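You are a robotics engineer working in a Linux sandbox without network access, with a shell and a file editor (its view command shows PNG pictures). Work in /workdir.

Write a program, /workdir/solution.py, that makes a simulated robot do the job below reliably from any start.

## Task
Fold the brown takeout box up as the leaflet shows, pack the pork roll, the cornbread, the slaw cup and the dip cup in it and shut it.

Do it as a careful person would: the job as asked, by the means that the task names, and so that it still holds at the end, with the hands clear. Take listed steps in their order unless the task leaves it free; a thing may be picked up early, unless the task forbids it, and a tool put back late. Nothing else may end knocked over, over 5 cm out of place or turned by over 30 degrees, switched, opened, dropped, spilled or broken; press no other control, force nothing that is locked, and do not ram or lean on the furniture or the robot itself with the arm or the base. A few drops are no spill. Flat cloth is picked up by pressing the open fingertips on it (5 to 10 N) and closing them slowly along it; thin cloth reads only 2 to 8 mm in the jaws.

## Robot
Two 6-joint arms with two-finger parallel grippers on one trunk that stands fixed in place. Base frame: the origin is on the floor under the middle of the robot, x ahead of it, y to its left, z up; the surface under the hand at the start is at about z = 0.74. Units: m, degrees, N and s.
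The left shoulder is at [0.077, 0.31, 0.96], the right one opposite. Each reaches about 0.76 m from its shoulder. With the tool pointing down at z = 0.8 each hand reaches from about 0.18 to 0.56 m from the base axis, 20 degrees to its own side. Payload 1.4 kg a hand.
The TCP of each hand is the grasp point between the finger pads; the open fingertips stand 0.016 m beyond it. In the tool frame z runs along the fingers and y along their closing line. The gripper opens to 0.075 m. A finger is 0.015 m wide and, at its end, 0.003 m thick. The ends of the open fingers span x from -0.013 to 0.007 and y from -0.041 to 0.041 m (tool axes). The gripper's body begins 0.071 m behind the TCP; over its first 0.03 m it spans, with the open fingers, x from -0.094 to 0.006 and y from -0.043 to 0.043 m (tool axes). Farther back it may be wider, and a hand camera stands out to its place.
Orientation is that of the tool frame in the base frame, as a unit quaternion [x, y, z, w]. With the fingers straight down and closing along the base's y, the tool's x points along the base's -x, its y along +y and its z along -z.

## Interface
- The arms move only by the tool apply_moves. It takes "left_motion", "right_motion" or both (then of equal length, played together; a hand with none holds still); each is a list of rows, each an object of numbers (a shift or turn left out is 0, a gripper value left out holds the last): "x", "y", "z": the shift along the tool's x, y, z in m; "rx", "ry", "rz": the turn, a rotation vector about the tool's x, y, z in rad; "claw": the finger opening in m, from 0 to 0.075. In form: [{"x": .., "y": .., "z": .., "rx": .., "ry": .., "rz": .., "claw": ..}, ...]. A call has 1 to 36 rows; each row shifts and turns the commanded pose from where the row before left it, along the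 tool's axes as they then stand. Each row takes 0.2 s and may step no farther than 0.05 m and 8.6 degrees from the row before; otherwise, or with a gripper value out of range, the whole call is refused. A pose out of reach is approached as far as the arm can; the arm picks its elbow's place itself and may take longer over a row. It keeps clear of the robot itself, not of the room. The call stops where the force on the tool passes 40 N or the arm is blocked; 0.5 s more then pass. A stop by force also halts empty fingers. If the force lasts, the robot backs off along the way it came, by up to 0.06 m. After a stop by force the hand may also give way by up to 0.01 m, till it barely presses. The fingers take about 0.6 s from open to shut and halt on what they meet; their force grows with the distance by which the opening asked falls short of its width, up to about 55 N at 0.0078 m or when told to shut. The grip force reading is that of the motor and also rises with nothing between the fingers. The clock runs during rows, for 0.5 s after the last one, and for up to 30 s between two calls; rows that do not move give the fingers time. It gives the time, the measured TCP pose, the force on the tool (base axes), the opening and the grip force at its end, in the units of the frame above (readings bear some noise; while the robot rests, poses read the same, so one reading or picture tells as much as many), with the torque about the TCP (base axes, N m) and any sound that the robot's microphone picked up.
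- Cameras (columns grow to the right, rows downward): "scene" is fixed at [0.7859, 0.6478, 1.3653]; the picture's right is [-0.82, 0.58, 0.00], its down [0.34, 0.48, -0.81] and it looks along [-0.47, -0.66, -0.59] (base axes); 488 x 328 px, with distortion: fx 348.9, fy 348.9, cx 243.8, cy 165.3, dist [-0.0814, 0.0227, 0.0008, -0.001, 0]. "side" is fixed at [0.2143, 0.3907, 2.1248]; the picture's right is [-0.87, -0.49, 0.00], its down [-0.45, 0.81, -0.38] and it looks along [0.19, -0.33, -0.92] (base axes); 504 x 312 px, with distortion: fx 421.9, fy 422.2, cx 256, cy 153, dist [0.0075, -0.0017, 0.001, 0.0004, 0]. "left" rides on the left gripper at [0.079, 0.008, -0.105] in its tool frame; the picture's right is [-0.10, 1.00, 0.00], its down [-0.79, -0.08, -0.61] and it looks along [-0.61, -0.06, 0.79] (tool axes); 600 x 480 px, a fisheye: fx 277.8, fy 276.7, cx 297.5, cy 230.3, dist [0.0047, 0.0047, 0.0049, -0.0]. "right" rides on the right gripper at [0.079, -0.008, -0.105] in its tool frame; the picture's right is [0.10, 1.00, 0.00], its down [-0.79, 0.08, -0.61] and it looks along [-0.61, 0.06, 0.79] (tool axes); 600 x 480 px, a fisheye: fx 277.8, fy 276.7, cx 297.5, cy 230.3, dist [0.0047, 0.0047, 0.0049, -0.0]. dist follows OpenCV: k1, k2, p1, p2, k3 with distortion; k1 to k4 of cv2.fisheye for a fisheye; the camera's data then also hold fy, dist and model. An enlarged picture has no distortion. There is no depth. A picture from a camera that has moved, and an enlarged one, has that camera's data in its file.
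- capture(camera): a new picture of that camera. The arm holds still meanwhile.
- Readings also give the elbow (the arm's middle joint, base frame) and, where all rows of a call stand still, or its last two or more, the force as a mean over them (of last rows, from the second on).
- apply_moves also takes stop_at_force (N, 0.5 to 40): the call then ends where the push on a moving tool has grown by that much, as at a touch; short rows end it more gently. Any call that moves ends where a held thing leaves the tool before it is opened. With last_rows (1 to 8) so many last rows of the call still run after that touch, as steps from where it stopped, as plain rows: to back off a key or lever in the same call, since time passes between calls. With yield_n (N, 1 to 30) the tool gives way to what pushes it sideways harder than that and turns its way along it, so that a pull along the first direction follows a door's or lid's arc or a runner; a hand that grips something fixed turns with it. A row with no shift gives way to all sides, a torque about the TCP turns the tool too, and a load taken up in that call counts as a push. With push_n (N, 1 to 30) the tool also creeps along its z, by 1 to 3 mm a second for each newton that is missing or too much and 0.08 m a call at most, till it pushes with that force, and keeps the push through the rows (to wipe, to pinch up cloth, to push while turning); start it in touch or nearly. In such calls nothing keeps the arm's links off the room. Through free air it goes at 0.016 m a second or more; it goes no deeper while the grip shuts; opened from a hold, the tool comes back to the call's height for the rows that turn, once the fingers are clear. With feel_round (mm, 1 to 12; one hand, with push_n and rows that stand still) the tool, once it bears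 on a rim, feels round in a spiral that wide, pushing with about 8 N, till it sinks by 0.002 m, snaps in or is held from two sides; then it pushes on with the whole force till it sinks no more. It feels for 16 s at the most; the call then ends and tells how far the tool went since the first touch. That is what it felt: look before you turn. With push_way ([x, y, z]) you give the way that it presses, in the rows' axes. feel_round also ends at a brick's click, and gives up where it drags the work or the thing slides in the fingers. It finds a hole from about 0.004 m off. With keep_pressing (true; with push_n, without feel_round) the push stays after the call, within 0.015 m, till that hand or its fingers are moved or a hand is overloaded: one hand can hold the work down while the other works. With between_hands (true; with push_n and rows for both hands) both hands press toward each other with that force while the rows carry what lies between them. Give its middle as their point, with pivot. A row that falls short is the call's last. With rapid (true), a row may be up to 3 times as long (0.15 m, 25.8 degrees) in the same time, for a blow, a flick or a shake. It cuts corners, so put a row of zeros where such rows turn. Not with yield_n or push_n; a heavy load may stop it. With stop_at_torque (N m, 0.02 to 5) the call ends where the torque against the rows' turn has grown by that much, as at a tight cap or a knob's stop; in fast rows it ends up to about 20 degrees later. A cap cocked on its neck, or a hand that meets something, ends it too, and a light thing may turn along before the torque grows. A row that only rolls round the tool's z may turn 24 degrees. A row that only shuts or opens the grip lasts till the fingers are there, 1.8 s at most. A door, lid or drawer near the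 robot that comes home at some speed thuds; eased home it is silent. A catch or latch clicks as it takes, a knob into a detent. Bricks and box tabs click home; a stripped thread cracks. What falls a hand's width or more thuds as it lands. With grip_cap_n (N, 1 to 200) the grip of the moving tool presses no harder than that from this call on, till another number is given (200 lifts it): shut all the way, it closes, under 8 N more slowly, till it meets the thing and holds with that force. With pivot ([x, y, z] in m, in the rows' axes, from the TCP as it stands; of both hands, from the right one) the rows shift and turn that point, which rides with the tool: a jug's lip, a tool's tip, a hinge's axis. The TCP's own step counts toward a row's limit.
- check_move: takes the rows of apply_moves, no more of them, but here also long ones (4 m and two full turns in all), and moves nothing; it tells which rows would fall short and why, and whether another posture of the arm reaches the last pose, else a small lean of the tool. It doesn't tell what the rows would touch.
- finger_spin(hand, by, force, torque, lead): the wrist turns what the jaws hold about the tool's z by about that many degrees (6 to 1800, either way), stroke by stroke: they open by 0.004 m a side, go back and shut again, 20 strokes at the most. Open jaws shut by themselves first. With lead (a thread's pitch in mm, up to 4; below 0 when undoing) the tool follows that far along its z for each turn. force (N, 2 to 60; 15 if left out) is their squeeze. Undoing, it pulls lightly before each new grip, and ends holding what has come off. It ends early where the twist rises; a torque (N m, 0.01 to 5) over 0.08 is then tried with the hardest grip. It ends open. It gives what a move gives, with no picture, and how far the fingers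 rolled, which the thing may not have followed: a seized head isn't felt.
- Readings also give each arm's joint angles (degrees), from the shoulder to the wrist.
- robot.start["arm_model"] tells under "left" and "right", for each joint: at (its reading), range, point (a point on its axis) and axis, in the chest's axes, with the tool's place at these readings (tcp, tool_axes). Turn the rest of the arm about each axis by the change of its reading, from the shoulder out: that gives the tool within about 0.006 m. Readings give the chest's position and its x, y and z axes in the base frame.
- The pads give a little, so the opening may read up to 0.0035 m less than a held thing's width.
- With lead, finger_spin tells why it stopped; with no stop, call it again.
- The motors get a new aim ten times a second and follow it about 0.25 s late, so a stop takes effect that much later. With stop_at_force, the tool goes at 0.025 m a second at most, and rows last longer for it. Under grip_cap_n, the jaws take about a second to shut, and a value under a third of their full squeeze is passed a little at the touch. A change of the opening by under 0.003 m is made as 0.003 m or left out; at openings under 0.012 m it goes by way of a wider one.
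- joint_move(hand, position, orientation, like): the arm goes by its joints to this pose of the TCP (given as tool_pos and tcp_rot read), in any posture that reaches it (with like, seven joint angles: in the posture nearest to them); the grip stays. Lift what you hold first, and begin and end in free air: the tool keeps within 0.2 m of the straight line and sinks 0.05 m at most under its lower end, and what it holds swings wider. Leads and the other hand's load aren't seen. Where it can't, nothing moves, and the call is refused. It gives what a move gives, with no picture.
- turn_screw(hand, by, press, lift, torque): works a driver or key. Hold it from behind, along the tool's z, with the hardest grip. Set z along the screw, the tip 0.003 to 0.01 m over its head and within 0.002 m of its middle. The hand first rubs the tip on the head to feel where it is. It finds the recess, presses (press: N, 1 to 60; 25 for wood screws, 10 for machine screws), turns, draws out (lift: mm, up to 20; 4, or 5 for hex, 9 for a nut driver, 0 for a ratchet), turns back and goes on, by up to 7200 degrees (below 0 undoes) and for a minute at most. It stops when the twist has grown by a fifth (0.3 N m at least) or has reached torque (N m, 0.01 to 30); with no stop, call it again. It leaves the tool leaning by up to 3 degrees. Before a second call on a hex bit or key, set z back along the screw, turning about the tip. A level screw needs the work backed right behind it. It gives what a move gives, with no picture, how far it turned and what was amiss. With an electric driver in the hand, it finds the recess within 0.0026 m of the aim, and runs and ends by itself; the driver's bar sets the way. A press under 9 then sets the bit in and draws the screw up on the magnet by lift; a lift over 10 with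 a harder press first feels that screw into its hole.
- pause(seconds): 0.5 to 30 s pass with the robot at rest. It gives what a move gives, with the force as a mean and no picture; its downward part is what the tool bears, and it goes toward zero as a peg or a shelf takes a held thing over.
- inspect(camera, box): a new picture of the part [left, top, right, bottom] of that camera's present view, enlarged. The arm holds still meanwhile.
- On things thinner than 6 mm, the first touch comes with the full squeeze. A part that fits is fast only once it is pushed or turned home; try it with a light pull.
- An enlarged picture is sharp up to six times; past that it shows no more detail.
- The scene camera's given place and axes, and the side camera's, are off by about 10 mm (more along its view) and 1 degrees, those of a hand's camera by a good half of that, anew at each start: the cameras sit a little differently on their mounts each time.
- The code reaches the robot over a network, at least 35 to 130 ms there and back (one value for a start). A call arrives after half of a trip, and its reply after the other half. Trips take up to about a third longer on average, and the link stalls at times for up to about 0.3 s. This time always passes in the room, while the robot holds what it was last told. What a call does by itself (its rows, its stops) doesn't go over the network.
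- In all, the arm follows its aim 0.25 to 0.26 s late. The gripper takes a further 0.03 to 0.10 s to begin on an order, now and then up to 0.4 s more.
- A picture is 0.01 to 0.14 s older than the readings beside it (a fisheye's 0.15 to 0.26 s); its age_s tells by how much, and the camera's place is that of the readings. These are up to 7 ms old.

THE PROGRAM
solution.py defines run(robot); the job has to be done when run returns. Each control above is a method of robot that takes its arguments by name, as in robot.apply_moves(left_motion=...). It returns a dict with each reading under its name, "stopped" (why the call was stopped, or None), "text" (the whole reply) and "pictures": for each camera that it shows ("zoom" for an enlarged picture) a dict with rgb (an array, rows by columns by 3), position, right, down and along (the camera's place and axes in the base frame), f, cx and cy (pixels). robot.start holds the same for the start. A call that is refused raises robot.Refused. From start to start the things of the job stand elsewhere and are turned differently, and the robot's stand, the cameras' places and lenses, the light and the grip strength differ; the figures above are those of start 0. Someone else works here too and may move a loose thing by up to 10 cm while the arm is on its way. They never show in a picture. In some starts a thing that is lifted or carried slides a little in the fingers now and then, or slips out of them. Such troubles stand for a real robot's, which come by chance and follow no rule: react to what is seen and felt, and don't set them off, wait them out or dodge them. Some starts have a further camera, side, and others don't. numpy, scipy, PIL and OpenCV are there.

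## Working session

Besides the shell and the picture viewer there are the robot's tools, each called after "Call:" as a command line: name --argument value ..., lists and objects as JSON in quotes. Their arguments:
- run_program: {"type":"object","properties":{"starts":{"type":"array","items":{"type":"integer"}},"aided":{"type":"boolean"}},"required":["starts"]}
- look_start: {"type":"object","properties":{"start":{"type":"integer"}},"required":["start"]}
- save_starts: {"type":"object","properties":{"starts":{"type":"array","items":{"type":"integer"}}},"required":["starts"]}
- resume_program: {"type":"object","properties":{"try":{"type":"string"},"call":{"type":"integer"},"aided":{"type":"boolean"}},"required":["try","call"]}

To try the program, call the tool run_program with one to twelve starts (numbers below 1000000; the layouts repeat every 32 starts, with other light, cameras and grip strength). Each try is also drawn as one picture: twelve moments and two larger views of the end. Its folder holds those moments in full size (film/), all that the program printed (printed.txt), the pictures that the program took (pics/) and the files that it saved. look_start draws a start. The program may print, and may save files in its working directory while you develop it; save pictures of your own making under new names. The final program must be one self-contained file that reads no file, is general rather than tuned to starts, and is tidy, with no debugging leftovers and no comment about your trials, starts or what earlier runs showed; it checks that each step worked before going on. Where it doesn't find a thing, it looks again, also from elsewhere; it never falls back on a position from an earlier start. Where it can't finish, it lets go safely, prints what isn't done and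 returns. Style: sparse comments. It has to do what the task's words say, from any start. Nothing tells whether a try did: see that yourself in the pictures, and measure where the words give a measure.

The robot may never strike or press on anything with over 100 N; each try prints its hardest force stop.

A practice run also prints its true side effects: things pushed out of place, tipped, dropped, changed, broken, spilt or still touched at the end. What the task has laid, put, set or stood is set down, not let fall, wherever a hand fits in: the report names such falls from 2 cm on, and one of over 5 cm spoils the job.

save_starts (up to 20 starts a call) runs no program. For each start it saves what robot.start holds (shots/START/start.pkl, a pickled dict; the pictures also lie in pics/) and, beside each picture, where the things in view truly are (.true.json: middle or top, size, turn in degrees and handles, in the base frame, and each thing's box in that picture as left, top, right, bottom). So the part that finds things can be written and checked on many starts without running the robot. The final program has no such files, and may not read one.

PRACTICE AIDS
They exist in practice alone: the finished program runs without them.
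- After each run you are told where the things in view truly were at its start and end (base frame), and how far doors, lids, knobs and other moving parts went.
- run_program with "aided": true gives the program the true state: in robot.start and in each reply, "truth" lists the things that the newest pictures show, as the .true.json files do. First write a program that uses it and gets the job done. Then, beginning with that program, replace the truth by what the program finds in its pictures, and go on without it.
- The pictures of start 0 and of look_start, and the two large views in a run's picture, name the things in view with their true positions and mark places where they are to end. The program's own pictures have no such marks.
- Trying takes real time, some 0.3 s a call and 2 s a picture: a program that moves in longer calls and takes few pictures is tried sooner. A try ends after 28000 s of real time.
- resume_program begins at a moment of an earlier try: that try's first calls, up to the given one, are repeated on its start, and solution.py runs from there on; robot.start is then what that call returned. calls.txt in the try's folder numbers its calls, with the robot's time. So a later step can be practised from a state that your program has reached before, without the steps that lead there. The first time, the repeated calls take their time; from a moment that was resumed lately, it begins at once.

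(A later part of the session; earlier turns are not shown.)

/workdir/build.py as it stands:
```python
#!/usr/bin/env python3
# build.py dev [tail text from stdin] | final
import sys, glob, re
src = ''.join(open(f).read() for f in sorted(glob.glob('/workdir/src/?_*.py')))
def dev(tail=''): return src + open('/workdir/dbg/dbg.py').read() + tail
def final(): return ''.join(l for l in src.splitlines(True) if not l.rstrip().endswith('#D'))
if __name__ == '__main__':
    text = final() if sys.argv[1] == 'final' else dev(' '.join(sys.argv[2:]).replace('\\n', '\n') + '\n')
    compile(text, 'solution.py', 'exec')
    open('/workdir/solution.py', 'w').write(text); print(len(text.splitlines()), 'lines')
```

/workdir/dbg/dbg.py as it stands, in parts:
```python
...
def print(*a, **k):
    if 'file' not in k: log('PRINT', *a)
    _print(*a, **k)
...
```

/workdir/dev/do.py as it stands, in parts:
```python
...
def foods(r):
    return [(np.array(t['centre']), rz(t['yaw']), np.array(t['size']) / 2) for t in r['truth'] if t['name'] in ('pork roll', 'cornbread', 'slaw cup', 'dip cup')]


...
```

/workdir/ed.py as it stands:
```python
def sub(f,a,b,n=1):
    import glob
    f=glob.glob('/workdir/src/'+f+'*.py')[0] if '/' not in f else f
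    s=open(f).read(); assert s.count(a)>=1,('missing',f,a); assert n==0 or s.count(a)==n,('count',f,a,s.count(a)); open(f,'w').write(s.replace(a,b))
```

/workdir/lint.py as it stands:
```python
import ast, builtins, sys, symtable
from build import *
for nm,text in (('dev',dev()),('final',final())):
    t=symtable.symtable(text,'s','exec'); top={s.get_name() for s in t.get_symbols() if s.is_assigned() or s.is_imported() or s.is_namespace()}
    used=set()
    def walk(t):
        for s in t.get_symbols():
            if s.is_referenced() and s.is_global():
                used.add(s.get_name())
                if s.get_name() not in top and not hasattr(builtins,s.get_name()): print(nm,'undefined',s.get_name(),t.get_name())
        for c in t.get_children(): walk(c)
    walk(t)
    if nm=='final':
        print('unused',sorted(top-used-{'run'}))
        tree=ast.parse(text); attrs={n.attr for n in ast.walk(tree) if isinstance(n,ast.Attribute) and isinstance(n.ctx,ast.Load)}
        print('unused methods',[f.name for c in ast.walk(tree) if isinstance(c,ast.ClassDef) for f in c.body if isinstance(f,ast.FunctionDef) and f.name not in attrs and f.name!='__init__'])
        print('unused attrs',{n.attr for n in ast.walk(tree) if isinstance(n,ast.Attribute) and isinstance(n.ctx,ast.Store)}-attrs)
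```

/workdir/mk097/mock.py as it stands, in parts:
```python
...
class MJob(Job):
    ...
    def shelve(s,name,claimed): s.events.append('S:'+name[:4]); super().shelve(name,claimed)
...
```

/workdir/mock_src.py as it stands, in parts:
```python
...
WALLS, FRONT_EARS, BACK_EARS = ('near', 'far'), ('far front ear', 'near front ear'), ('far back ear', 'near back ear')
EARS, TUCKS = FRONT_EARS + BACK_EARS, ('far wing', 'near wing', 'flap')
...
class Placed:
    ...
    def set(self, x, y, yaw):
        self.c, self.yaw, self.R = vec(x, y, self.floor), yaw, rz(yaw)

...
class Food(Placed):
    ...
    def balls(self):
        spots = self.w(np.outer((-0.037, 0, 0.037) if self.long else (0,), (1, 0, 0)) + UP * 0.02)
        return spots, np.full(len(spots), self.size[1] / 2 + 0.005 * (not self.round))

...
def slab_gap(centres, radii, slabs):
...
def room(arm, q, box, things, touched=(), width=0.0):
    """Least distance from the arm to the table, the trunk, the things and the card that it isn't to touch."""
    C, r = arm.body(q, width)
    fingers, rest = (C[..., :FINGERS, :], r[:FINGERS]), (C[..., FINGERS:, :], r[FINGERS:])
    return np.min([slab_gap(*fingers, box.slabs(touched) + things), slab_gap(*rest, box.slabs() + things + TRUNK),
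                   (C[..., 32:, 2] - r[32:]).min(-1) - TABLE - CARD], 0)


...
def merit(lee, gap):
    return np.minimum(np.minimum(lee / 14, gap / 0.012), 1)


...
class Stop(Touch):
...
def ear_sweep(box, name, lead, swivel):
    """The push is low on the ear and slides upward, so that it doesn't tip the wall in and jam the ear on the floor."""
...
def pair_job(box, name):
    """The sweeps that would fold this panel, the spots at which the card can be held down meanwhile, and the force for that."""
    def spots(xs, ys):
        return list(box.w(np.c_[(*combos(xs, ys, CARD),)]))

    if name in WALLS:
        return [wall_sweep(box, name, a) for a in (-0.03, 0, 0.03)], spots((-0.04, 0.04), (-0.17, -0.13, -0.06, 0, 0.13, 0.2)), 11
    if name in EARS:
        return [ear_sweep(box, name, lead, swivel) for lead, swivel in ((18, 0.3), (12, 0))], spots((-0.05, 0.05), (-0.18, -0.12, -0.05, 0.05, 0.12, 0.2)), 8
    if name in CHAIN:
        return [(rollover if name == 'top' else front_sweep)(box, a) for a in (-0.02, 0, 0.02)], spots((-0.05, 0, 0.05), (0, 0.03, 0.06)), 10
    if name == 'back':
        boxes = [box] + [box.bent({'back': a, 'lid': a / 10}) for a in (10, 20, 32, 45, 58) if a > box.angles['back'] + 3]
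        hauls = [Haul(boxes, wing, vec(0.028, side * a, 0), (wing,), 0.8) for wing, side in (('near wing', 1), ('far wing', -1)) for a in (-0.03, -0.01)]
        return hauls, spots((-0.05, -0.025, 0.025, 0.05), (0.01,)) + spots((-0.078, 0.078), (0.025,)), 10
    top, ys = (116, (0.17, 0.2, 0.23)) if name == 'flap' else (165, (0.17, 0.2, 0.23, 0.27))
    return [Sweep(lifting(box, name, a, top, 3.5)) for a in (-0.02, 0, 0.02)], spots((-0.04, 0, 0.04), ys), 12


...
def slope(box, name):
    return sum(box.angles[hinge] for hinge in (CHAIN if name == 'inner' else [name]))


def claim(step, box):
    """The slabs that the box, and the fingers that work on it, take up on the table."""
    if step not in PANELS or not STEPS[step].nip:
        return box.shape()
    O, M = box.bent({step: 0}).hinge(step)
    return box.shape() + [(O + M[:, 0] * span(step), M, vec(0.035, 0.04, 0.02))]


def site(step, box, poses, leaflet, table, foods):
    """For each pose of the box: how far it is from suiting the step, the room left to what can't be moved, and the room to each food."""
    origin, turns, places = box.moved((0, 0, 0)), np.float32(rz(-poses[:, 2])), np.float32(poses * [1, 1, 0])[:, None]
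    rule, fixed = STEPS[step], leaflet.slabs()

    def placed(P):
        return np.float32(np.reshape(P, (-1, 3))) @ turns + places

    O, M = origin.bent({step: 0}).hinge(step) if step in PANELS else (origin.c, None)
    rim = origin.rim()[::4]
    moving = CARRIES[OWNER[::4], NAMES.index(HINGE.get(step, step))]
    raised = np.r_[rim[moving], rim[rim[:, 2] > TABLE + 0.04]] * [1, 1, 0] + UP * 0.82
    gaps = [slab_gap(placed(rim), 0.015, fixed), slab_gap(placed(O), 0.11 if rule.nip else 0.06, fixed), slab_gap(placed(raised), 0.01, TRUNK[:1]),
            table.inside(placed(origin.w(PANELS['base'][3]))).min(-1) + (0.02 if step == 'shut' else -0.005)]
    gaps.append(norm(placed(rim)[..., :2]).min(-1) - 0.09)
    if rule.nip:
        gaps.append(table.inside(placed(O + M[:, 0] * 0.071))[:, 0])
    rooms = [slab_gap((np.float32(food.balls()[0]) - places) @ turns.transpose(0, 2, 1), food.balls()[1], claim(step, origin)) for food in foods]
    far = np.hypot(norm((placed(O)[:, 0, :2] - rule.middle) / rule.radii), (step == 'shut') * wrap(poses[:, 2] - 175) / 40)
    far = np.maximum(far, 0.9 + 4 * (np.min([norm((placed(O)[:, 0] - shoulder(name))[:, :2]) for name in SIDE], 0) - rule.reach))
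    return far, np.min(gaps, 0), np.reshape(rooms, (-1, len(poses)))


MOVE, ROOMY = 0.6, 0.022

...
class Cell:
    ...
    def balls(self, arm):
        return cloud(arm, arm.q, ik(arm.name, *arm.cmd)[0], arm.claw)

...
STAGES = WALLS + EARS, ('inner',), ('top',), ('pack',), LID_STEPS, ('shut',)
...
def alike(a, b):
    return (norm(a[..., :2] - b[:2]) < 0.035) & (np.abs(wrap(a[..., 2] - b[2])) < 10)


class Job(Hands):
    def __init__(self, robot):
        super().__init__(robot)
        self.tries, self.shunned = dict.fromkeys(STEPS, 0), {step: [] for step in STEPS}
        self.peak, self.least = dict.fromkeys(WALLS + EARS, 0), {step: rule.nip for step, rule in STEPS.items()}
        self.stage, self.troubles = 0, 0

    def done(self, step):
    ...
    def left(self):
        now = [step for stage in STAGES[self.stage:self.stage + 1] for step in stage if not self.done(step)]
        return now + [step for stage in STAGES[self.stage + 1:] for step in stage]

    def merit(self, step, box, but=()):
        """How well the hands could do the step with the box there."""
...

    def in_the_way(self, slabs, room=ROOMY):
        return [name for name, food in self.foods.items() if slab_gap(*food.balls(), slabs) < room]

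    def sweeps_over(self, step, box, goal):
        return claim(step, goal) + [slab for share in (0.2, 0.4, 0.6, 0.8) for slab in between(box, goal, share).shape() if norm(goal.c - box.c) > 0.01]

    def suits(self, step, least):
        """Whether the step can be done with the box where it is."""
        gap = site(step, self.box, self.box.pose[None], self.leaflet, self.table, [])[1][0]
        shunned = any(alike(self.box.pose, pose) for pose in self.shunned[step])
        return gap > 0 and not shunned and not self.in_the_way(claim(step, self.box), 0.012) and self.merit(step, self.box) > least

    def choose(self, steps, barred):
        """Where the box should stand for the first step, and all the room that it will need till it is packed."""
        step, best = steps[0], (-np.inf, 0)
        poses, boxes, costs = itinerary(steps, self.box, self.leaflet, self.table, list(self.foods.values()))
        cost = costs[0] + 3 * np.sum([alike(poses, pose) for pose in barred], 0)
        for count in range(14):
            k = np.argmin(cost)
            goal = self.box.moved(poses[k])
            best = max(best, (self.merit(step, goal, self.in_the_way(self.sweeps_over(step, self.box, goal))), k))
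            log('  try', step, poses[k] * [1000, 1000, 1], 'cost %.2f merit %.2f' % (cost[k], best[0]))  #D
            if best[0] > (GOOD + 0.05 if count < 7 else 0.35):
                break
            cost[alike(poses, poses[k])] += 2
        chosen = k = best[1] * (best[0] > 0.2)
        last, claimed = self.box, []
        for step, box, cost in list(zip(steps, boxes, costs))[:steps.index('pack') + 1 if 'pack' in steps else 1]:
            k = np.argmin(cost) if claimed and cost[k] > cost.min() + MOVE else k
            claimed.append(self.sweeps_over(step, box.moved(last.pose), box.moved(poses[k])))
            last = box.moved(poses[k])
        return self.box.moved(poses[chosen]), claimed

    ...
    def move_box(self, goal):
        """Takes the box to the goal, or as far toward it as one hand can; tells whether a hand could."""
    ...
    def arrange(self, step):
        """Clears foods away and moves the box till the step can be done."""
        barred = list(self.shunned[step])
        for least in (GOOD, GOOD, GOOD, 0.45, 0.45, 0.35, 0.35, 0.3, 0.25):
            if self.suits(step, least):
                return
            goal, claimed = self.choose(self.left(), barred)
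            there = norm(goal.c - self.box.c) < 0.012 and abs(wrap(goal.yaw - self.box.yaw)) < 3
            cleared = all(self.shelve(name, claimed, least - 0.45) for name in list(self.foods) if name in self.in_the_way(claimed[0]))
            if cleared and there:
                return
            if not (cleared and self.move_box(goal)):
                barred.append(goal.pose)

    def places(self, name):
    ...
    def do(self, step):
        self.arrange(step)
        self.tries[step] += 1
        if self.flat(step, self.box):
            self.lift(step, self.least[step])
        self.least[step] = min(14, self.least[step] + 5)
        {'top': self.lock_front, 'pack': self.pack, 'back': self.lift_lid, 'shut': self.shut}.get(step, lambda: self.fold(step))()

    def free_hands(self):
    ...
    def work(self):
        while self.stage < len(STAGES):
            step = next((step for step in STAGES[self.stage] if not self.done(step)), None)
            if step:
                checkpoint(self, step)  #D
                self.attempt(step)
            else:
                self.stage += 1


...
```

```bash
cd /workdir && cat > p4.py <<'EOF'
from ed import sub
sub('h','''        self.stage, self.troubles = 0, 0
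''','''        self.stages, self.troubles = [list(stage) for stage in STAGES], 0
''')
sub('h','''        now = [step for stage in STAGES[self.stage:self.stage + 1] for step in stage if not self.done(step)]
        return now + [step for stage in STAGES[self.stage + 1:] for step in stage]
''','''        return [step for k, stage in enumerate(self.stages) for step in stage if k or not self.done(step)]
''')
sub('h','''    def in_the_way(self, slabs, room=ROOMY):
        return [name for name, food in self.foods.items() if slab_gap(*food.balls(), slabs) < room]
''','''    def in_the_way(self, slabs, staying=()):
        """The foods that lie too near the slabs, the farthest from the robot first; those that are to stay get less room."""
        names = [name for name, food in self.foods.items() if slab_gap(*food.balls(), slabs) < (TIGHT if name in staying else ROOMY)]
        return sorted(names, key=lambda name: -self.foods[name].c[0])
''')
sub('h',"not self.in_the_way(claim(step, self.box), 0.012)","not self.in_the_way(claim(step, self.box), self.foods)")
sub('h','''    def choose(self, steps, barred):''','''    def choose(self, steps, barred, staying):''')
sub('h','''        cost = costs[0] + 3 * np.sum([alike(poses, pose) for pose in barred], 0)
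''','''        rooms = site(step, self.box, poses, self.leaflet, self.table, [self.foods[name] for name in staying])[2]
        cost = costs[0] + 3 * np.sum([alike(poses, pose) for pose in barred], 0) + 20 * (rooms < TIGHT).sum(0)
''')
sub('h',"self.in_the_way(self.sweeps_over(step, self.box, goal))), k))","self.in_the_way(self.sweeps_over(step, self.box, goal), staying)), k))")
sub('h','''        barred = list(self.shunned[step])
''','''        barred, staying = list(self.shunned[step]), set()
''')
sub('h','''            goal, claimed = self.choose(self.left(), barred)
''','''            goal, claimed = self.choose(self.left(), barred, staying)
''')
sub('h','''            cleared = all(self.shelve(name, claimed, least - 0.45) for name in list(self.foods) if name in self.in_the_way(claimed[0]))
            if cleared and there:
                return
            if not (cleared and self.move_box(goal)):
                barred.append(goal.pose)
''','''            hindering = (name for name in self.in_the_way(claimed[0], staying) if name in self.in_the_way(claimed[0], staying))
            stuck = next((name for name in hindering if name in staying or not self.shelve(name, claimed, least - 0.45)), None)
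            if stuck:
                staying.add(stuck)
            elif there:
                return
            if stuck or not self.move_box(goal):
                barred.append(goal.pose)
''')
sub('h','''        self.arrange(step)
        self.tries[step] += 1
''','''        self.arrange(step)
        if step in BACK_EARS and 'inner' in self.left() and (self.tries[step] >= 3 or self.merit(step, self.box) < 0.2):
            print(f'There is no room for the {step} yet; it is turned in once the front stands.')
            self.stages[0].remove(step)
            return self.stages[2].append(step)
        self.tries[step] += 1
''')
sub('h','''        while self.stage < len(STAGES):
            step = next((step for step in STAGES[self.stage] if not self.done(step)), None)
''','''        while self.stages:
            step = next((step for step in self.stages[0] if not self.done(step)), None)
''')
sub('h','''                self.stage += 1
''','''                del self.stages[0]
''')
sub('e','MOVE, ROOMY = 0.6, 0.022','MOVE, ROOMY, TIGHT = 0.6, 0.022, 0.012')
sub('e',"(0.02 if step == 'shut' else -0.005)]","(0.02 if step in EARS + ('shut',) else -0.005)]")
sub('e','''        return [ear_sweep(box, name, lead, swivel) for lead, swivel in ((18, 0.3), (12, 0))], spots((-0.05, 0.05), (-0.18, -0.12, -0.05, 0.05, 0.12, 0.2)), 8
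''','''        ys = (-0.18, -0.12) * (slope(box, 'inner') < 15) + (-0.05, 0.05, 0.12, 0.2)
        return [ear_sweep(box, name, lead, swivel) for lead, swivel in ((18, 0.3), (12, 0))], spots((-0.05, 0.05), ys), 8
''')
sub('e',"(slope(box, 'inner') < 15)","bool(slope(box, 'inner') < 15)")
EOF
PYTHONPATH=. python3 p4.py; grep -n "stage" dbg/dbg.py mock.py | head; for s in 60 61; do echo == $s; n=$(grep -n "^== far wing" runs/098_start$s/log.txt | head -1 | cut -d: -f1); sed -n "$n,\$p" runs/098_start$s/log.txt | grep -v "fit \|FOOD\|glance\| r[0-9]* \| close \| load " | sed 's/front=.*ffe=[^ ]*//' | cut -c1-150 | head -75; done
```

```text
== 60
== far wing (try 1) call 1077 t 1493 cpu 253 [410.8 32.5 143.1]
 nip 0.96 far wing right top 40 [0. -0.1 -1. ] [0. -1. 0.1]
 1084 press A (-15.3 -0.3) B (61.7 -2.3) phi -1.5 w 75.0 sq 0.1 F 8 <421 37 143> fw=0
 LOOK 1094 True err [1. 1. 0.5]  fw=2/0 
 nip 0.96 far wing right top 40 [0. -0.1 -1. ] [0. -1. 0.1]
 1100 press A (-19.0 -0.1) B (58.0 -2.6) phi -1.9 w 75.0 sq 0.1 F 10 <421 37 143> fw=0
 !! 1110 apply_moves stopped in row 2 (right hand): the held thing left the tool; the commanded pose is now the measured one
 LOOK 1115 True err [1.4 1.1 0.3]  fw=24/23 
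 !! 1116 joint_move 
 pair 0.78 far wing right z [0.2 -0.3 -0.9] x [0.4 -0.8 0.3] pin [40. 230.] [-0. 0.6 -0.8]
 !! 1118 joint_move 
 pin left [-3.2 4.5 -3.5]
 1132 fw 24 err [6 3 0] pin [-2 -2] <420 42 141> back=-0 lid=0 fw=26
 1133 fw 37 err [-3 2 -4] pin [-1 -1] <420 42 141> back=-0 lid=0 fw=33
 1134 fw 37 err [0 2 0] pin [-1 -1] <420 42 141> back=-0 lid=0 fw=38
 1135 fw 50 err [-5 1 -3] pin [-1 -1] <420 42 141> back=-0 lid=0 fw=44
 1136 fw 50 err [1 2 1] pin [-1 -1] <420 42 141> back=-0 lid=0 fw=52
 1137 fw 67 err [-3 1 0] pin [-1 -1] <420 42 141> back=-0 lid=0 fw=63
 1138 fw 67 err [1 1 2] pin [-1 -1] <420 42 141> back=-0 lid=0 fw=68
 1139 fw 83 err [6 0 2] pin [-1 -1] <420 42 141> back=-0 lid=0 fw=90
 1140 fw 100 err [-3 -3 -1] pin [-1 -1] <420 42 141> back=-0 lid=0 fw=94
 1141 fw 100 err [-2 -3 -1] pin [-1 0] <420 42 141> back=-0 lid=0 fw=96
 1142 fw 116 err [-1 -1 -1] pin [-1 -1] <420 42 141> back=-0 lid=0 fw=115
 1143 fw 132 err [1 0 -1] pin [-1 -1] <420 42 141> back=-0 lid=0 fw=135
 1144 fw 149 err [-1 0 0] pin [-1 -1] <420 42 141> back=-0 lid=0 fw=146
 1145 fw 165 err [-3 -2 1] pin [0 1] <420 42 141> back=-0 lid=0 fw=162
 held <420 42 141> near=90 nbe=85 far=90 fbe=88 fw=162
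 LOOK 1156 True err [1.1 0.8 0.2]  fw=91/92 
== near wing (try 1) call 1156 t 1602 cpu 264 [409.8 36.7 140.8]
 try near wing [550. 10. 134.8] cost 1.10 merit 0.81
 haul 0.98 left 1 [409.8 36.7 140.8] [550. 10. 134.8]
 wall front 9.2 24.1 <422 44 141> 
 left [0.8 -1.4 -1.2] <562 17 135> 
 LOOK 1175 True err [0. -0.9 -0.3]  fw=91/92 
 nip 1.00 near wing right top 40 [0. 0. -1.] [0. 1. 0.]
 1183 press A (-15.5 -0.1) B (61.1 -2.7) phi -2.0 w 74.6 sq 0.0 F 9 <562 17 135> nw=0
 LOOK 1195 True err [0.9 -0.3 0.5]  fw=91/92 WRONG ['inner']
 pair 0.81 near wing left z [-0.4 0.3 -0.9] x [0.1 1. 0.2] pin [-40. 230.] [0.3 0. -0.9]
 pin right [0.5 -1.1 -3.6]
 1205 nw 13 err [-4 -4 -2] pin [3 0] <564 16 136> back=-0 lid=0 nw=12
 1206 nw 26 err [3 -5 -5] pin [3 0] <564 16 136> back=-0 lid=0 nw=16
 1207 nw 26 err [2 -4 -4] pin [3 0] <564 16 136> back=-0 lid=0 nw=18
 1208 nw 39 err [6 -3 -7] pin [3 0] <564 16 136> back=-0 lid=0 nw=25
 1209 nw 39 err [3 -4 -3] pin [4 1] <564 16 136> back=-0 lid=0 nw=30
 1210 nw 39 err [1 -4 -1] pin [4 1] <564 16 136> back=-0 lid=0 nw=34
 !! 1211 apply_moves stopped in row 2 (left hand): the arm was blocked (hand on something outside); the commanded pose is now the measured one
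PRINT Trouble at the step "near wing": the left arm was held up (stopped in row 2 (left hand): the arm was blocked (hand on something outside); the co
 !! 1212 joint_move 
 !! 1213 joint_move 
 LOOK 1222 True err [0.1 -0.2 -0.3]  fw=92/92 
== near wing (try 2) call 1222 t 1709 cpu 287 [552.9 9.7 136.3]
 pair 0.80 near wing left z [-0.4 0.3 -0.9] x [0.1 1. 0.2] pin [-40. 230.] [0.3 0. -0.9]
 pin right [-0.8 -1.8 -3.6]
 1235 nw 15 err [-5 -2 0] pin [4 -1] <564 16 137> back=-0 lid=0 nw=15
 1236 nw 28 err [4 -4 -5] pin [4 -1] <564 16 137> back=-0 lid=0 nw=16
 1237 nw 28 err [3 -3 -6] pin [5 0] <564 16 137> back=-0 lid=0 nw=16
 1238 nw 28 err [3 -3 -5] pin [5 0] <564 16 137> back=-0 lid=0 nw=16
 1239 nw 28 err [2 -4 -5] pin [5 0] <564 16 137> back=-0 lid=0 nw=17
 1240 nw 41 err [5 -3 -6] pin [4 0] <564 16 137> back=-0 lid=0 nw=27
 !! 1241 apply_moves stopped in row 2 (left hand): the arm was blocked (hand on something outside); the commanded pose is now the measured one
PRINT Trouble at the step "near wing": the left arm was held up (stopped in row 2 (left hand): the arm was blocked (hand on something outside); the co
 !! 1242 joint_move 
 !! 1243 joint_move 
 LOOK 1252 True err [-0.1 -0. -0.1]  fw=92/92 
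== near wing (try 3) call 1252 t 1748 cpu 296 [552.6 9.8 136.4]
 try near wing [550. 50. 134.8] cost 1.13 merit 0.80
 haul 0.98 left 1 [552.6 9.8 136.4] [550. 50. 134.8]
 wall front 9.0 23.5 <566 18 136> 
 left [2.1 -0.4 2.3] <565 56 135> 
 LOOK 1271 True err [0.4 0. 0.6]  fw=91/92 WRONG ['inner']
 pair 0.81 near wing left z [-0.4 0.2 -0.9] x [0. 1. 0.2] pin [-40. 230.] [0.3 0.1 -0.9]
 pin right [1.5 -1.1 -3.5]
 1282 nw 15 err [-5 -3 0] pin [4 0] <565 56 135> back=-0 lid=0 nw=16
 1283 nw 28 err [5 -3 -6] pin [3 -1] <565 56 135> back=-0 lid=0 nw=16
 1284 nw 28 err [4 -4 -4] pin [4 0] <565 56 135> back=-0 lid=0 nw=18
== 61
== far wing (try 1) call 935 t 1358 cpu 225 [408. -32.8 134.4]
 nip 0.78 far wing right top 28 [0. -0.3 -1. ] [0. -1. 0.3]
 942 press A (-14.6 -0.5) B (62.3 -3.3) phi -2.1 w 74.9 sq 0.1 F 8 <401 -28 135> fw=0
 LOOK 953 True err [1.5 0.7 -0. ]  fw=6/5 
 pair 0.83 far wing right z [0.3 -0.2 -0.9] x [0.4 -0.9 0.3] pin [40. 230.] [-0.4 0.7 -0.6]
 pin left [5.2 1.3 -2.7]
PRINT Trouble at the step "far wing": the card has slid away
 !! 968 joint_move 
 !! 969 joint_move 
 LOOK 978 True err [1.7 0.8 -0.4]  fw=5/5 
== far wing (try 2) call 978 t 1431 cpu 240 [405.9 -29.1 131.8]
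 nip 0.74 far wing right top 28 [0. -0.4 -0.9] [0. -0.9 0.4]
 984 press A (-18.4 -0.2) B (58.5 -3.1) phi -2.1 w 75.0 sq 0.1 F 9 <399 -25 132> fw=5
 LOOK 998 True err [1.4 -0.4 0.1]  fw=15/14 
 pair 0.80 far wing right z [0.5 -0.2 -0.9] x [0.2 1. -0.1] pin [40. 230.] [-0.4 0.7 -0.6]
 pin left [3.6 0.1 -2. ]
 1009 fw 15 err [27 14 0] pin [-21 -11] <398 -21 130> back=0 lid=0 fw=17
 1010 fw 28 err [16 11 0] pin [-21 -10] <398 -21 130> back=-0 lid=0 fw=22
PRINT Trouble at the step "far wing": the fingers have slipped over the edge of the far wing panel
 !! 1011 joint_move 
 !! 1012 joint_move 
 LOOK 1021 True err [1.7 0.1 -0.5]  fw=16/16 
== far wing (try 3) call 1021 t 1503 cpu 253 [404.9 -25.8 129.7]
 try far wing [550. 10. 134.7] cost 1.61 merit 0.80
 haul 0.97 left 1 [404.9 -25.8 129.7] [550. 10. 134.7]
 wall front 8.9 34.0 <399 -20 130> 
 left [-0.1 -2.4 0.3] <538 15 134> 
 LOOK 1041 True err [1.3 -0.9 -0.5]  fw=16/16 
 pair 0.80 far wing right z [0.3 -0. -0.9] x [-0.1 1. -0.1] pin [40. 270.] [-0.3 0.4 -0.9]
 pin left [-1. 3.9 -2.5]
 1056 fw 16 err [4 0 -2] pin [-2 0] <539 15 134> back=-0 lid=-0 fw=18
 1057 fw 29 err [-2 0 -6] pin [-2 0] <539 15 134> back=-0 lid=-0 fw=22
 1058 fw 42 err [-4 -1 -5] pin [-1 1] <539 15 134> back=-0 lid=-0 fw=35
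 1059 fw 42 err [0 -1 0] pin [-2 0] <539 15 134> back=-0 lid=-0 fw=42
 1060 fw 55 err [0 -1 1] pin [-1 0] <539 15 134> back=-0 lid=-0 fw=56
 1061 fw 67 err [2 -1 3] pin [-1 0] <539 15 134> back=-0 lid=-0 fw=71
 1062 fw 83 err [0 0 3] pin [-1 0] <539 15 134> back=-0 lid=-0 fw=84
 1063 fw 100 err [-1 -1 2] pin [-1 1] <539 15 134> back=-0 lid=-0 fw=96
 1064 fw 116 err [1 0 -1] pin [-2 0] <539 15 134> back=-0 lid=-0 fw=116
 1065 fw 132 err [-1 0 -1] pin [-1 0] <539 15 134> back=-0 lid=-0 fw=131
 1066 fw 149 err [-2 0 0] pin [-1 0] <539 15 134> back=-0 lid=-0 fw=145
 1067 fw 165 err [-4 1 1] pin [0 0] <539 15 134> back=-0 lid=-0 fw=158
 held <539 15 134> near=90 nbe=84 far=89 fbe=85 fw=158
 LOOK 1078 True err [0.9 -1. -0.5]  fw=88/89 
== near wing (try 1) call 1078 t 1580 cpu 264 [545.1 9.2 133.6]
 nip 0.98 near wing right top 40 [0. 0. -1.] [0. 1. 0.]
 1085 press A (-17.2 -0.4) B (59.3 -2.8) phi -1.8 w 74.5 sq 0.0 F 10 <539 15 134> nw=0
 LOOK 1095 True err [1.1 -1.1 -0.5]  fw=88/89 
 pair 0.84 near wing left z [-0.3 0.4 -0.9] x [-0.1 -0.9 -0.4] pin [-40. 230.] [0.3 0. -0.9]
 pin right [5.3 -0.3 -3.4]
 1110 nw 7 err [-7 1 -1] pin [4 0] <539 15 134> back=-0 lid=0 nw=6
 1111 nw 20 err [1 2 -4] pin [4 0] <539 15 134> back=-0 lid=0 nw=10
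 1112 nw 33 err [5 1 -5] pin [4 0] <539 15 134> back=-0 lid=0 nw=20
 1113 nw 33 err [3 2 -3] pin [4 0] <539 15 134> back=-0 lid=0 nw=22
 1114 nw 33 err [2 2 -1] pin [4 0] <539 15 134> back=-0 lid=0 nw=24
 1115 nw 46 err [-35 -2 22] pin [4 0] <539 15 134> back=-0 lid=0 nw=7
 1116 nw 46 err [-7 -2 6] pin [3 -1] <539 15 134> back=-0 lid=0 nw=7
 1117 nw 67 err [-4 0 7] pin [2 -1] <539 15 134> back=-0 lid=0 nw=7
 1118 nw 83 err [-3 0 2] pin [3 -1] <539 15 134> back=-0 lid=0 nw=7
 1119 nw 100 err [-1 0 0] pin [3 -1] <539 15 134> back=-0 lid=0 nw=7
 1120 nw 116 err [3 -2 -4] pin [3 -1] <539 15 134> back=-0 lid=0 nw=7
 1121 nw 132 err [9 -2 -8] pin [2 -1] <539 15 134> back=-0 lid=0 nw=7
 1122 nw 149 err [14 -2 -10] pin [2 -1] <539 15 134> back=-0 lid=0 nw=7
 1123 nw 165 err [15 -1 -9] pin [0 0] <539 15 134> back=-0 lid=0 nw=7
 held <539 15 134> near=90 nbe=84 nfe=90 nw=7 far=89 fbe=85 fw=89
 LOOK 1134 True err [1.1 -1.1 -0.5]  fw=88/89 
== near wing (try 2) call 1134 t 1661 cpu 279 [545.3 9.1 133.6]
 nip 0.98 near wing right top 40 [0. 0. -1.] [0. 1. 0.]
 1141 press A (-18.5 -0.1) B (57.8 -2.9) phi -2.1 w 74.3 sq 0.1 F 10 <539 15 134> nw=7
 LOOK 1151 True err [1.5 -0.3 0.1]  fw=88/89 
 nip 1.00 near wing right top 40 [0. 0. -1.] [0. 1. 0.]
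 1157 press A (-17.7 -0.1) B (59.0 -0.8) phi -0.5 w 74.7 sq 0.1 F 8 <542 13 135> nw=11
 LOOK 1168 True err [0.9 -0.1 -0.6]  fw=88/89 
 pair 0.82 near wing left z [-0.6 0.3 -0.8] x [0.1 1. 0.3] pin [-0. 230.] [0.5 0. -0.9]
 pin right [5.8 0. -4.8]
```

```bash
cd /workdir && ls runs/098_start60 | grep -v ck_; grep -n "^ *12\(09\|10\|11\)\b" runs/098_start60/calls.txt | cut -c1-600; sed -n 1,60p dbg/dbg.py | cut -c1-220
```

```text
calls.txt
film
film.png
log.txt
notes.pkl
pics
printed.txt
settle.txt
solution.py
1209:1209 1696.3 s apply_moves
1210:1210 1697.3 s apply_moves
1211:1211 1698.9 s apply_moves


import pickle, time, sys, traceback, resource
np.set_printoptions(suppress=True, linewidth=220, precision=1)
LOG = None
SETTLE = open("settle.txt", "w", buffering=1)
TAP = None
def log(*a):
    global LOG
    LOG = LOG or open('log.txt', 'w')
    print(re.sub(r' +', ' ', ' '.join(str(x) for x in a)).replace('[ ', '['), file=LOG, flush=True)
LONG = {'back wall': 'back', 'right back ear': 'near back ear', 'right side': 'near', 'left back ear': 'far back ear', 'lid': 'lid', 'left side': 'far', 'right lid wing': 'near wing', 'front wall': 'front',
        'left lid wing': 'far wing', 'right front ear': 'near front ear', 'wall top': 'top', 'inner wall': 'inner', 'left front ear': 'far front ear', 'lid flap': 'flap'}
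def abbr(n): return ''.join(w[0] for w in n.split()) if ' ' in n else n
class Tap:
    def __init__(s, robot, n=0):
        s.r, s.start, s.Refused, s.n, s.t = robot, robot.start, robot.Refused, n, 0
        s.now, s.known, s.off, s.last = {}, {}, None, robot.start
        s.take(robot.start, True)
        for p in s.start.get('pictures', {}).values(): p['call'] = 0
    def take(s, r, moved):
        if moved: s.now = {}
        for t in r.get('truth') or []:
            if t['name'] == 'brown takeout box': s.now['box'] = (*t['centre'][:2], t['yaw'], t['tilt'])
            elif 'now' in t: s.now[LONG[t['name'][18:]]] = t['now']
            elif t['name'] in Food.KINDS: s.now[t['name']] = (*t['centre'], t['yaw'], t['tilt'])
        s.known.update(s.now)
    def __getattr__(s, name):
        def call(**kw):
            try: r = getattr(s.r, name)(**kw)
            except s.Refused as e:
                log('REFUSED', name, e); raise
            s.n += 1; s.last = r; s.t = r.get('t', s.t)
            s.take(r, name not in ('capture', 'inspect'))
            for p in (r.get('pictures') or {}).values(): p['call'] = s.n
            if name not in ('capture', 'inspect'):
                x = ' | '.join(l for l in r['text'].split('\n') if not l.startswith(('t:', 'left_', 'right_', 'left joints', 'right joints', 'chest', 'stops so far', 'truth')))[:330]
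                if r.get('stopped') or 'heard' in x or 'out of reach' in x or name == 'joint_move': log('  !!', s.n, name, x)
            return r
        return call
def tstr(name=None):
    o = TAP.now; b = o.get('box')
    out = f"<{b[0]*1000:.0f} {b[1]*1000:.0f} {b[2] % 360:.0f}{' t%d' % b[3] if b[3] else ''}> " if b else ''
    keys = [k for k in NAMES if k in o and (k in name if isinstance(name, (list, tuple)) else k == name if name else abs(o[k]) > 1.6)]
    return out + ' '.join(f'{abbr(k)}={o[k]:.0f}' for k in keys)
def fstr(name):
    f = TAP.now.get(name)
    return '<%.0f %.0f %.0f %.0f t%.0f>' % (f[0] * 1000, f[1] * 1000, f[2] * 1000, f[3], f[4]) if f else '<?>'
def say(arm, t, tip, slid):
    names = CHAIN if t.name == 'inner' else ['back', 'lid'] if t.name == 'lid' else ['back', 'lid', 'flap'] if isinstance(t, Cage) else [t.name]
    rel = {'near': ['near front ear'], 'far': ['far front ear']}.get(t.name, [t.name.split()[0]] if 'ear' in t.name.split() else ['back', 'lid'] if 'wing' in t.name else list(WALLS + FRONT_EARS) if t.name == 'inner' else
    if SAY: SAY(arm, t)
    log('    ', TAP.n, abbr(t.name), ' '.join('%.0f' % t.box.angles[n] for n in names), 'err', np.round((arm.pos - tip) @ t.box.R * 1000).astype(int), 'pin', np.round((slid @ t.box.R * 1000)[:2]).astype(int), tstr(list(n
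def st(tag, p, a):
    c, Q = a.pose(a.q); w = a.width; s = np.sign(Q[:, 1] @ p.M[:, 0]); d = Q[:, 1] * s * (w / 2 + 0.001)
    O = p.box.bent({p.name: 0}).hinge(p.name)[0]; c = c + Q[:, 0] * p.corner
    f = lambda v: '(%.1f %.1f)' % tuple(((v - O) @ p.M * 1000)[::2])
    log('    ', TAP.n, tag, 'A', f(c - d), 'B', f(c + d), 'phi %.1f' % np.degrees(np.arcsin(unit(d)[2])), 'w %.1f' % (w * 1e3), 'sq', a.squeeze, 'F %.0f' % norm(vec(*a.reply.get(a.name + '_wrist_force', ZERO))), tstr(CHA
class Pk(pickle.Pickler):
    def persistent_id(s, o):
```

```bash
cd /workdir && grep -h -B4 "was blocked" runs/09[6-8]_*/log.txt | grep -v "PRINT\|^--" | sed 's/<[^>]*>//' | cut -c1-120 | head -90
```

```text
 330 r22 A (-12.2 -0.1) B (35.5 20.2) phi 23.0 w 49.8 sq 5.2 F 11  far=33
 331 r28 A (-14.6 -0.5) B (31.0 23.7) phi 28.0 w 49.6 sq 4.2 F 11  far=38
 332 r34 A (-15.4 -0.4) B (27.3 28.3) phi 33.8 w 49.5 sq 3.8 F 11  far=44
 !! 333 apply_moves stopped in row 2 (right hand): the held thing left the tool; the commanded pose is now the measured 
 !! 334 apply_moves stopped in row 4 (right hand): the arm was blocked (hand on something outside); the commanded pose i
 150 near 16 err [-4 -1 0] pin [2 -1]  near=15 nfe=-0
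 151 near 33 err [6 -2 -5] pin [2 -1]  near=20 nfe=-0
 152 near 33 err [4 -4 -3] pin [3 0]  near=22 nfe=-0
 153 near 33 err [4 -2 -2] pin [3 0]  near=23 nfe=-0
 !! 154 apply_moves stopped in row 2 (left hand): the arm was blocked (hand on something outside); the commanded pose is
 716 inner 90 90 17 err [5 -6 6] pin [-1 -1]  front=91 top=66 inner=25 near=85 nfe=99 far=89 ffe=107
 717 inner 90 90 17 err [5 -6 5] pin [-1 -1]  front=91 top=68 inner=24 near=86 nfe=99 far=89 ffe=105
 718 inner 90 90 35 err [8 -12 11] pin [0 1]  front=91 top=71 inner=24 near=86 nfe=99 far=89 ffe=102
 719 inner 90 90 35 err [8 -11 10] pin [0 1]  front=91 top=74 inner=24 near=87 nfe=99 far=89 ffe=101
 !! 720 apply_moves stopped in row 2 (left hand): the arm was blocked (hand on something outside); the commanded pose is
 114 near 22 err [2 -2 -4] pin [3 0]  near=14 nfe=-0
 115 near 35 err [5 -2 -4] pin [3 0]  near=25 nfe=-0
 116 near 35 err [3 -3 -3] pin [3 0]  near=26 nfe=-0
 117 near 35 err [3 -3 -2] pin [3 0]  near=28 nfe=-0
 !! 118 apply_moves stopped in row 2 (left hand): the arm was blocked (hand on something outside); the commanded pose is
 896 inner 90 90 47 err [6 -26 19] pin [0 0]  front=91 top=53 inner=22 near=89 nfe=96 far=86 ffe=94
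 897 inner 90 90 47 err [5 -26 20] pin [0 0]  front=91 top=53 inner=22 near=89 nfe=96 far=86 ffe=94
 898 inner 90 90 47 err [6 -26 19] pin [0 0]  front=91 top=53 inner=22 near=89 nfe=96 far=86 ffe=94
 899 inner 90 90 47 err [6 -26 20] pin [0 0]  front=91 top=53 inner=22 near=89 nfe=96 far=86 ffe=94
 !! 900 apply_moves stopped in row 2 (left hand): the arm was blocked (hand on something outside); the commanded pose is
 980 inner 90 90 47 err [7 -23 22] pin [0 0]  front=91 top=92 inner=22 near=90 nfe=94 far=90 ffe=94
 981 inner 90 90 47 err [7 -23 22] pin [0 0]  front=91 top=93 inner=22 near=90 nfe=94 far=90 ffe=94
 982 inner 90 90 47 err [8 -23 22] pin [0 1]  front=91 top=93 inner=22 near=90 nfe=94 far=90 ffe=94
 983 inner 90 90 47 err [7 -23 22] pin [0 1]  front=91 top=94 inner=22 near=90 nfe=94 far=90 ffe=94
 !! 984 apply_moves stopped in row 2 (left hand): the arm was blocked (hand on something outside); the commanded pose is
 135 near 23 err [2 1 -2] pin [4 -1]  near=20 nfe=0
 136 near 36 err [5 1 -7] pin [4 0]  near=26 nfe=0
 137 near 36 err [3 1 -3] pin [4 -1]  near=30 nfe=0
 138 near 36 err [2 1 -2] pin [4 -1]  near=32 nfe=0
 !! 139 apply_moves stopped in row 2 (left hand): the arm was blocked (hand on something outside); the commanded pose is
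 907 nw 27 err [3 -1 -2] pin [3 0]  back=-0 lid=0 nw=18
 908 nw 27 err [2 -2 -1] pin [3 0]  back=-0 lid=0 nw=18
 909 nw 40 err [8 -1 -9] pin [3 0]  back=-0 lid=0 nw=18
 910 nw 40 err [6 -2 -6] pin [3 0]  back=-0 lid=0 nw=22
 !! 911 apply_moves stopped in row 2 (left hand): the arm was blocked (hand on something outside); the commanded pose is
 799 inner 90 90 47 err [2 -5 21] pin [-1 0]  front=79 top=59 inner=63 near=92 nfe=96 far=92 ffe=97
 800 inner 90 90 47 err [2 -4 20] pin [0 0]  front=80 top=57 inner=66 near=92 nfe=96 far=92 ffe=97
 801 inner 90 90 47 err [2 -4 20] pin [0 0]  front=80 top=56 inner=67 near=92 nfe=96 far=92 ffe=97
 802 inner 90 90 54 err [1 -3 29] pin [0 0]  front=82 top=54 inner=71 near=92 nfe=96 far=92 ffe=97
 !! 803 apply_moves stopped in row 1 (left hand): the arm was blocked (hand on something outside); the commanded pose is
 729 inner 90 90 33 err [4 -6 18] pin [0 0]  front=56 top=45 inner=76 near=90 nfe=94 far=90 ffe=94
 730 inner 90 90 33 err [4 -5 16] pin [0 0]  front=56 top=44 inner=77 near=90 nfe=94 far=90 ffe=94
 731 inner 90 90 33 err [6 -4 11] pin [0 0]  front=57 top=42 inner=79 near=90 nfe=96 far=90 ffe=95
 732 inner 90 90 33 err [5 -4 11] pin [0 0]  front=58 top=40 inner=81 near=90 nfe=98 far=90 ffe=97
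 !! 733 apply_moves stopped in row 2 (left hand): the arm was blocked (hand on something outside); the commanded pose is
 807 inner 90 90 33 err [4 -7 16] pin [0 0]  front=58 top=43 inner=77 near=90 nfe=94 far=90 ffe=91
 808 inner 90 90 33 err [4 -6 15] pin [0 0]  front=58 top=40 inner=81 near=90 nfe=94 far=90 ffe=92
 809 inner 90 90 33 err [5 -5 11] pin [0 0]  front=59 top=38 inner=83 near=90 nfe=96 far=90 ffe=94
 810 inner 90 90 47 err [6 -4 20] pin [0 0]  front=60 top=37 inner=84 near=90 nfe=99 far=90 ffe=97
 !! 811 apply_moves stopped in row 2 (left hand): the arm was blocked (hand on something outside); the commanded pose is
 1207 nw 26 err [2 -4 -4] pin [3 0]  back=-0 lid=0 nw=18
 1208 nw 39 err [6 -3 -7] pin [3 0]  back=-0 lid=0 nw=25
 1209 nw 39 err [3 -4 -3] pin [4 1]  back=-0 lid=0 nw=30
 1210 nw 39 err [1 -4 -1] pin [4 1]  back=-0 lid=0 nw=34
 !! 1211 apply_moves stopped in row 2 (left hand): the arm was blocked (hand on something outside); the commanded pose i
 1237 nw 28 err [3 -3 -6] pin [5 0]  back=-0 lid=0 nw=16
 1238 nw 28 err [3 -3 -5] pin [5 0]  back=-0 lid=0 nw=16
 1239 nw 28 err [2 -4 -5] pin [5 0]  back=-0 lid=0 nw=17
 1240 nw 41 err [5 -3 -6] pin [4 0]  back=-0 lid=0 nw=27
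 !! 1241 apply_moves stopped in row 2 (left hand): the arm was blocked (hand on something outside); the commanded pose i
```

```bash
cd /workdir && ls && wc -l src/* && python3 lint.py 2>&1 | tail -20
```

```text
blank.png
build.py
dbg
dev
ed.py
f26.err
f4.err
fmap.py
fmap26.txt
fmap4.txt
found.pkl
geo.py
last.sh
lay.py
lay2.py
layouts.pkl
ld.py
lg.sh
lint.py
lock
log.txt
m.png
m2.png
mk.sh
mk097
mock.py
mock1.txt
mock_a.txt
mock_b.txt
mock_src.py
mont.py
nip3.py
nipstat.py
nipstat2.py
nt.py
obs.pkl
old
ov.py
p1.py
p2.py
p3.py
p4.py
pics
res.sh
runs
settle.txt
shots
smap.py
solution.py
src
src_091
src_092
src_095
src_096
src_097
src_098
src_bak1
src_bak2
start0
t.py
t1.py
t2.py
t20.py
t21.py
t3.py
t30.py
t31.py
t32.py
t33.py
t34.py
t4.py
t5.py
t_cmd.py
t_dip.py
t_ear.py
t_emap.py
t_fit.py
t_food.py
t_front.py
t_gl.py
t_grip.py
t_lab.py
t_lay.py
t_look.py
t_nips.py
t_ov.py
t_pk.py
t_pk2.py
t_pk3.py
t_scan.py
t_tint.py
t_top.py
t_vis.py
t_way.py
tools
tp.py
tv.py
x_full.txt
x_mix.txt
x_nip.txt
x_nip2.txt
x_nip3.txt
x_nip4.txt
x_roll.txt
   164 src/a_core.py
   357 src/b_model.py
   356 src/c_see.py
   237 src/d_arm.py
   758 src/e_plan.py
   215 src/f_cell.py
   456 src/g_hands.py
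   265 src/h_job.py
  2808 total
unused ['name', 'rim_of', 'sides_of']
unused methods []
unused attrs {'squeeze'}
```

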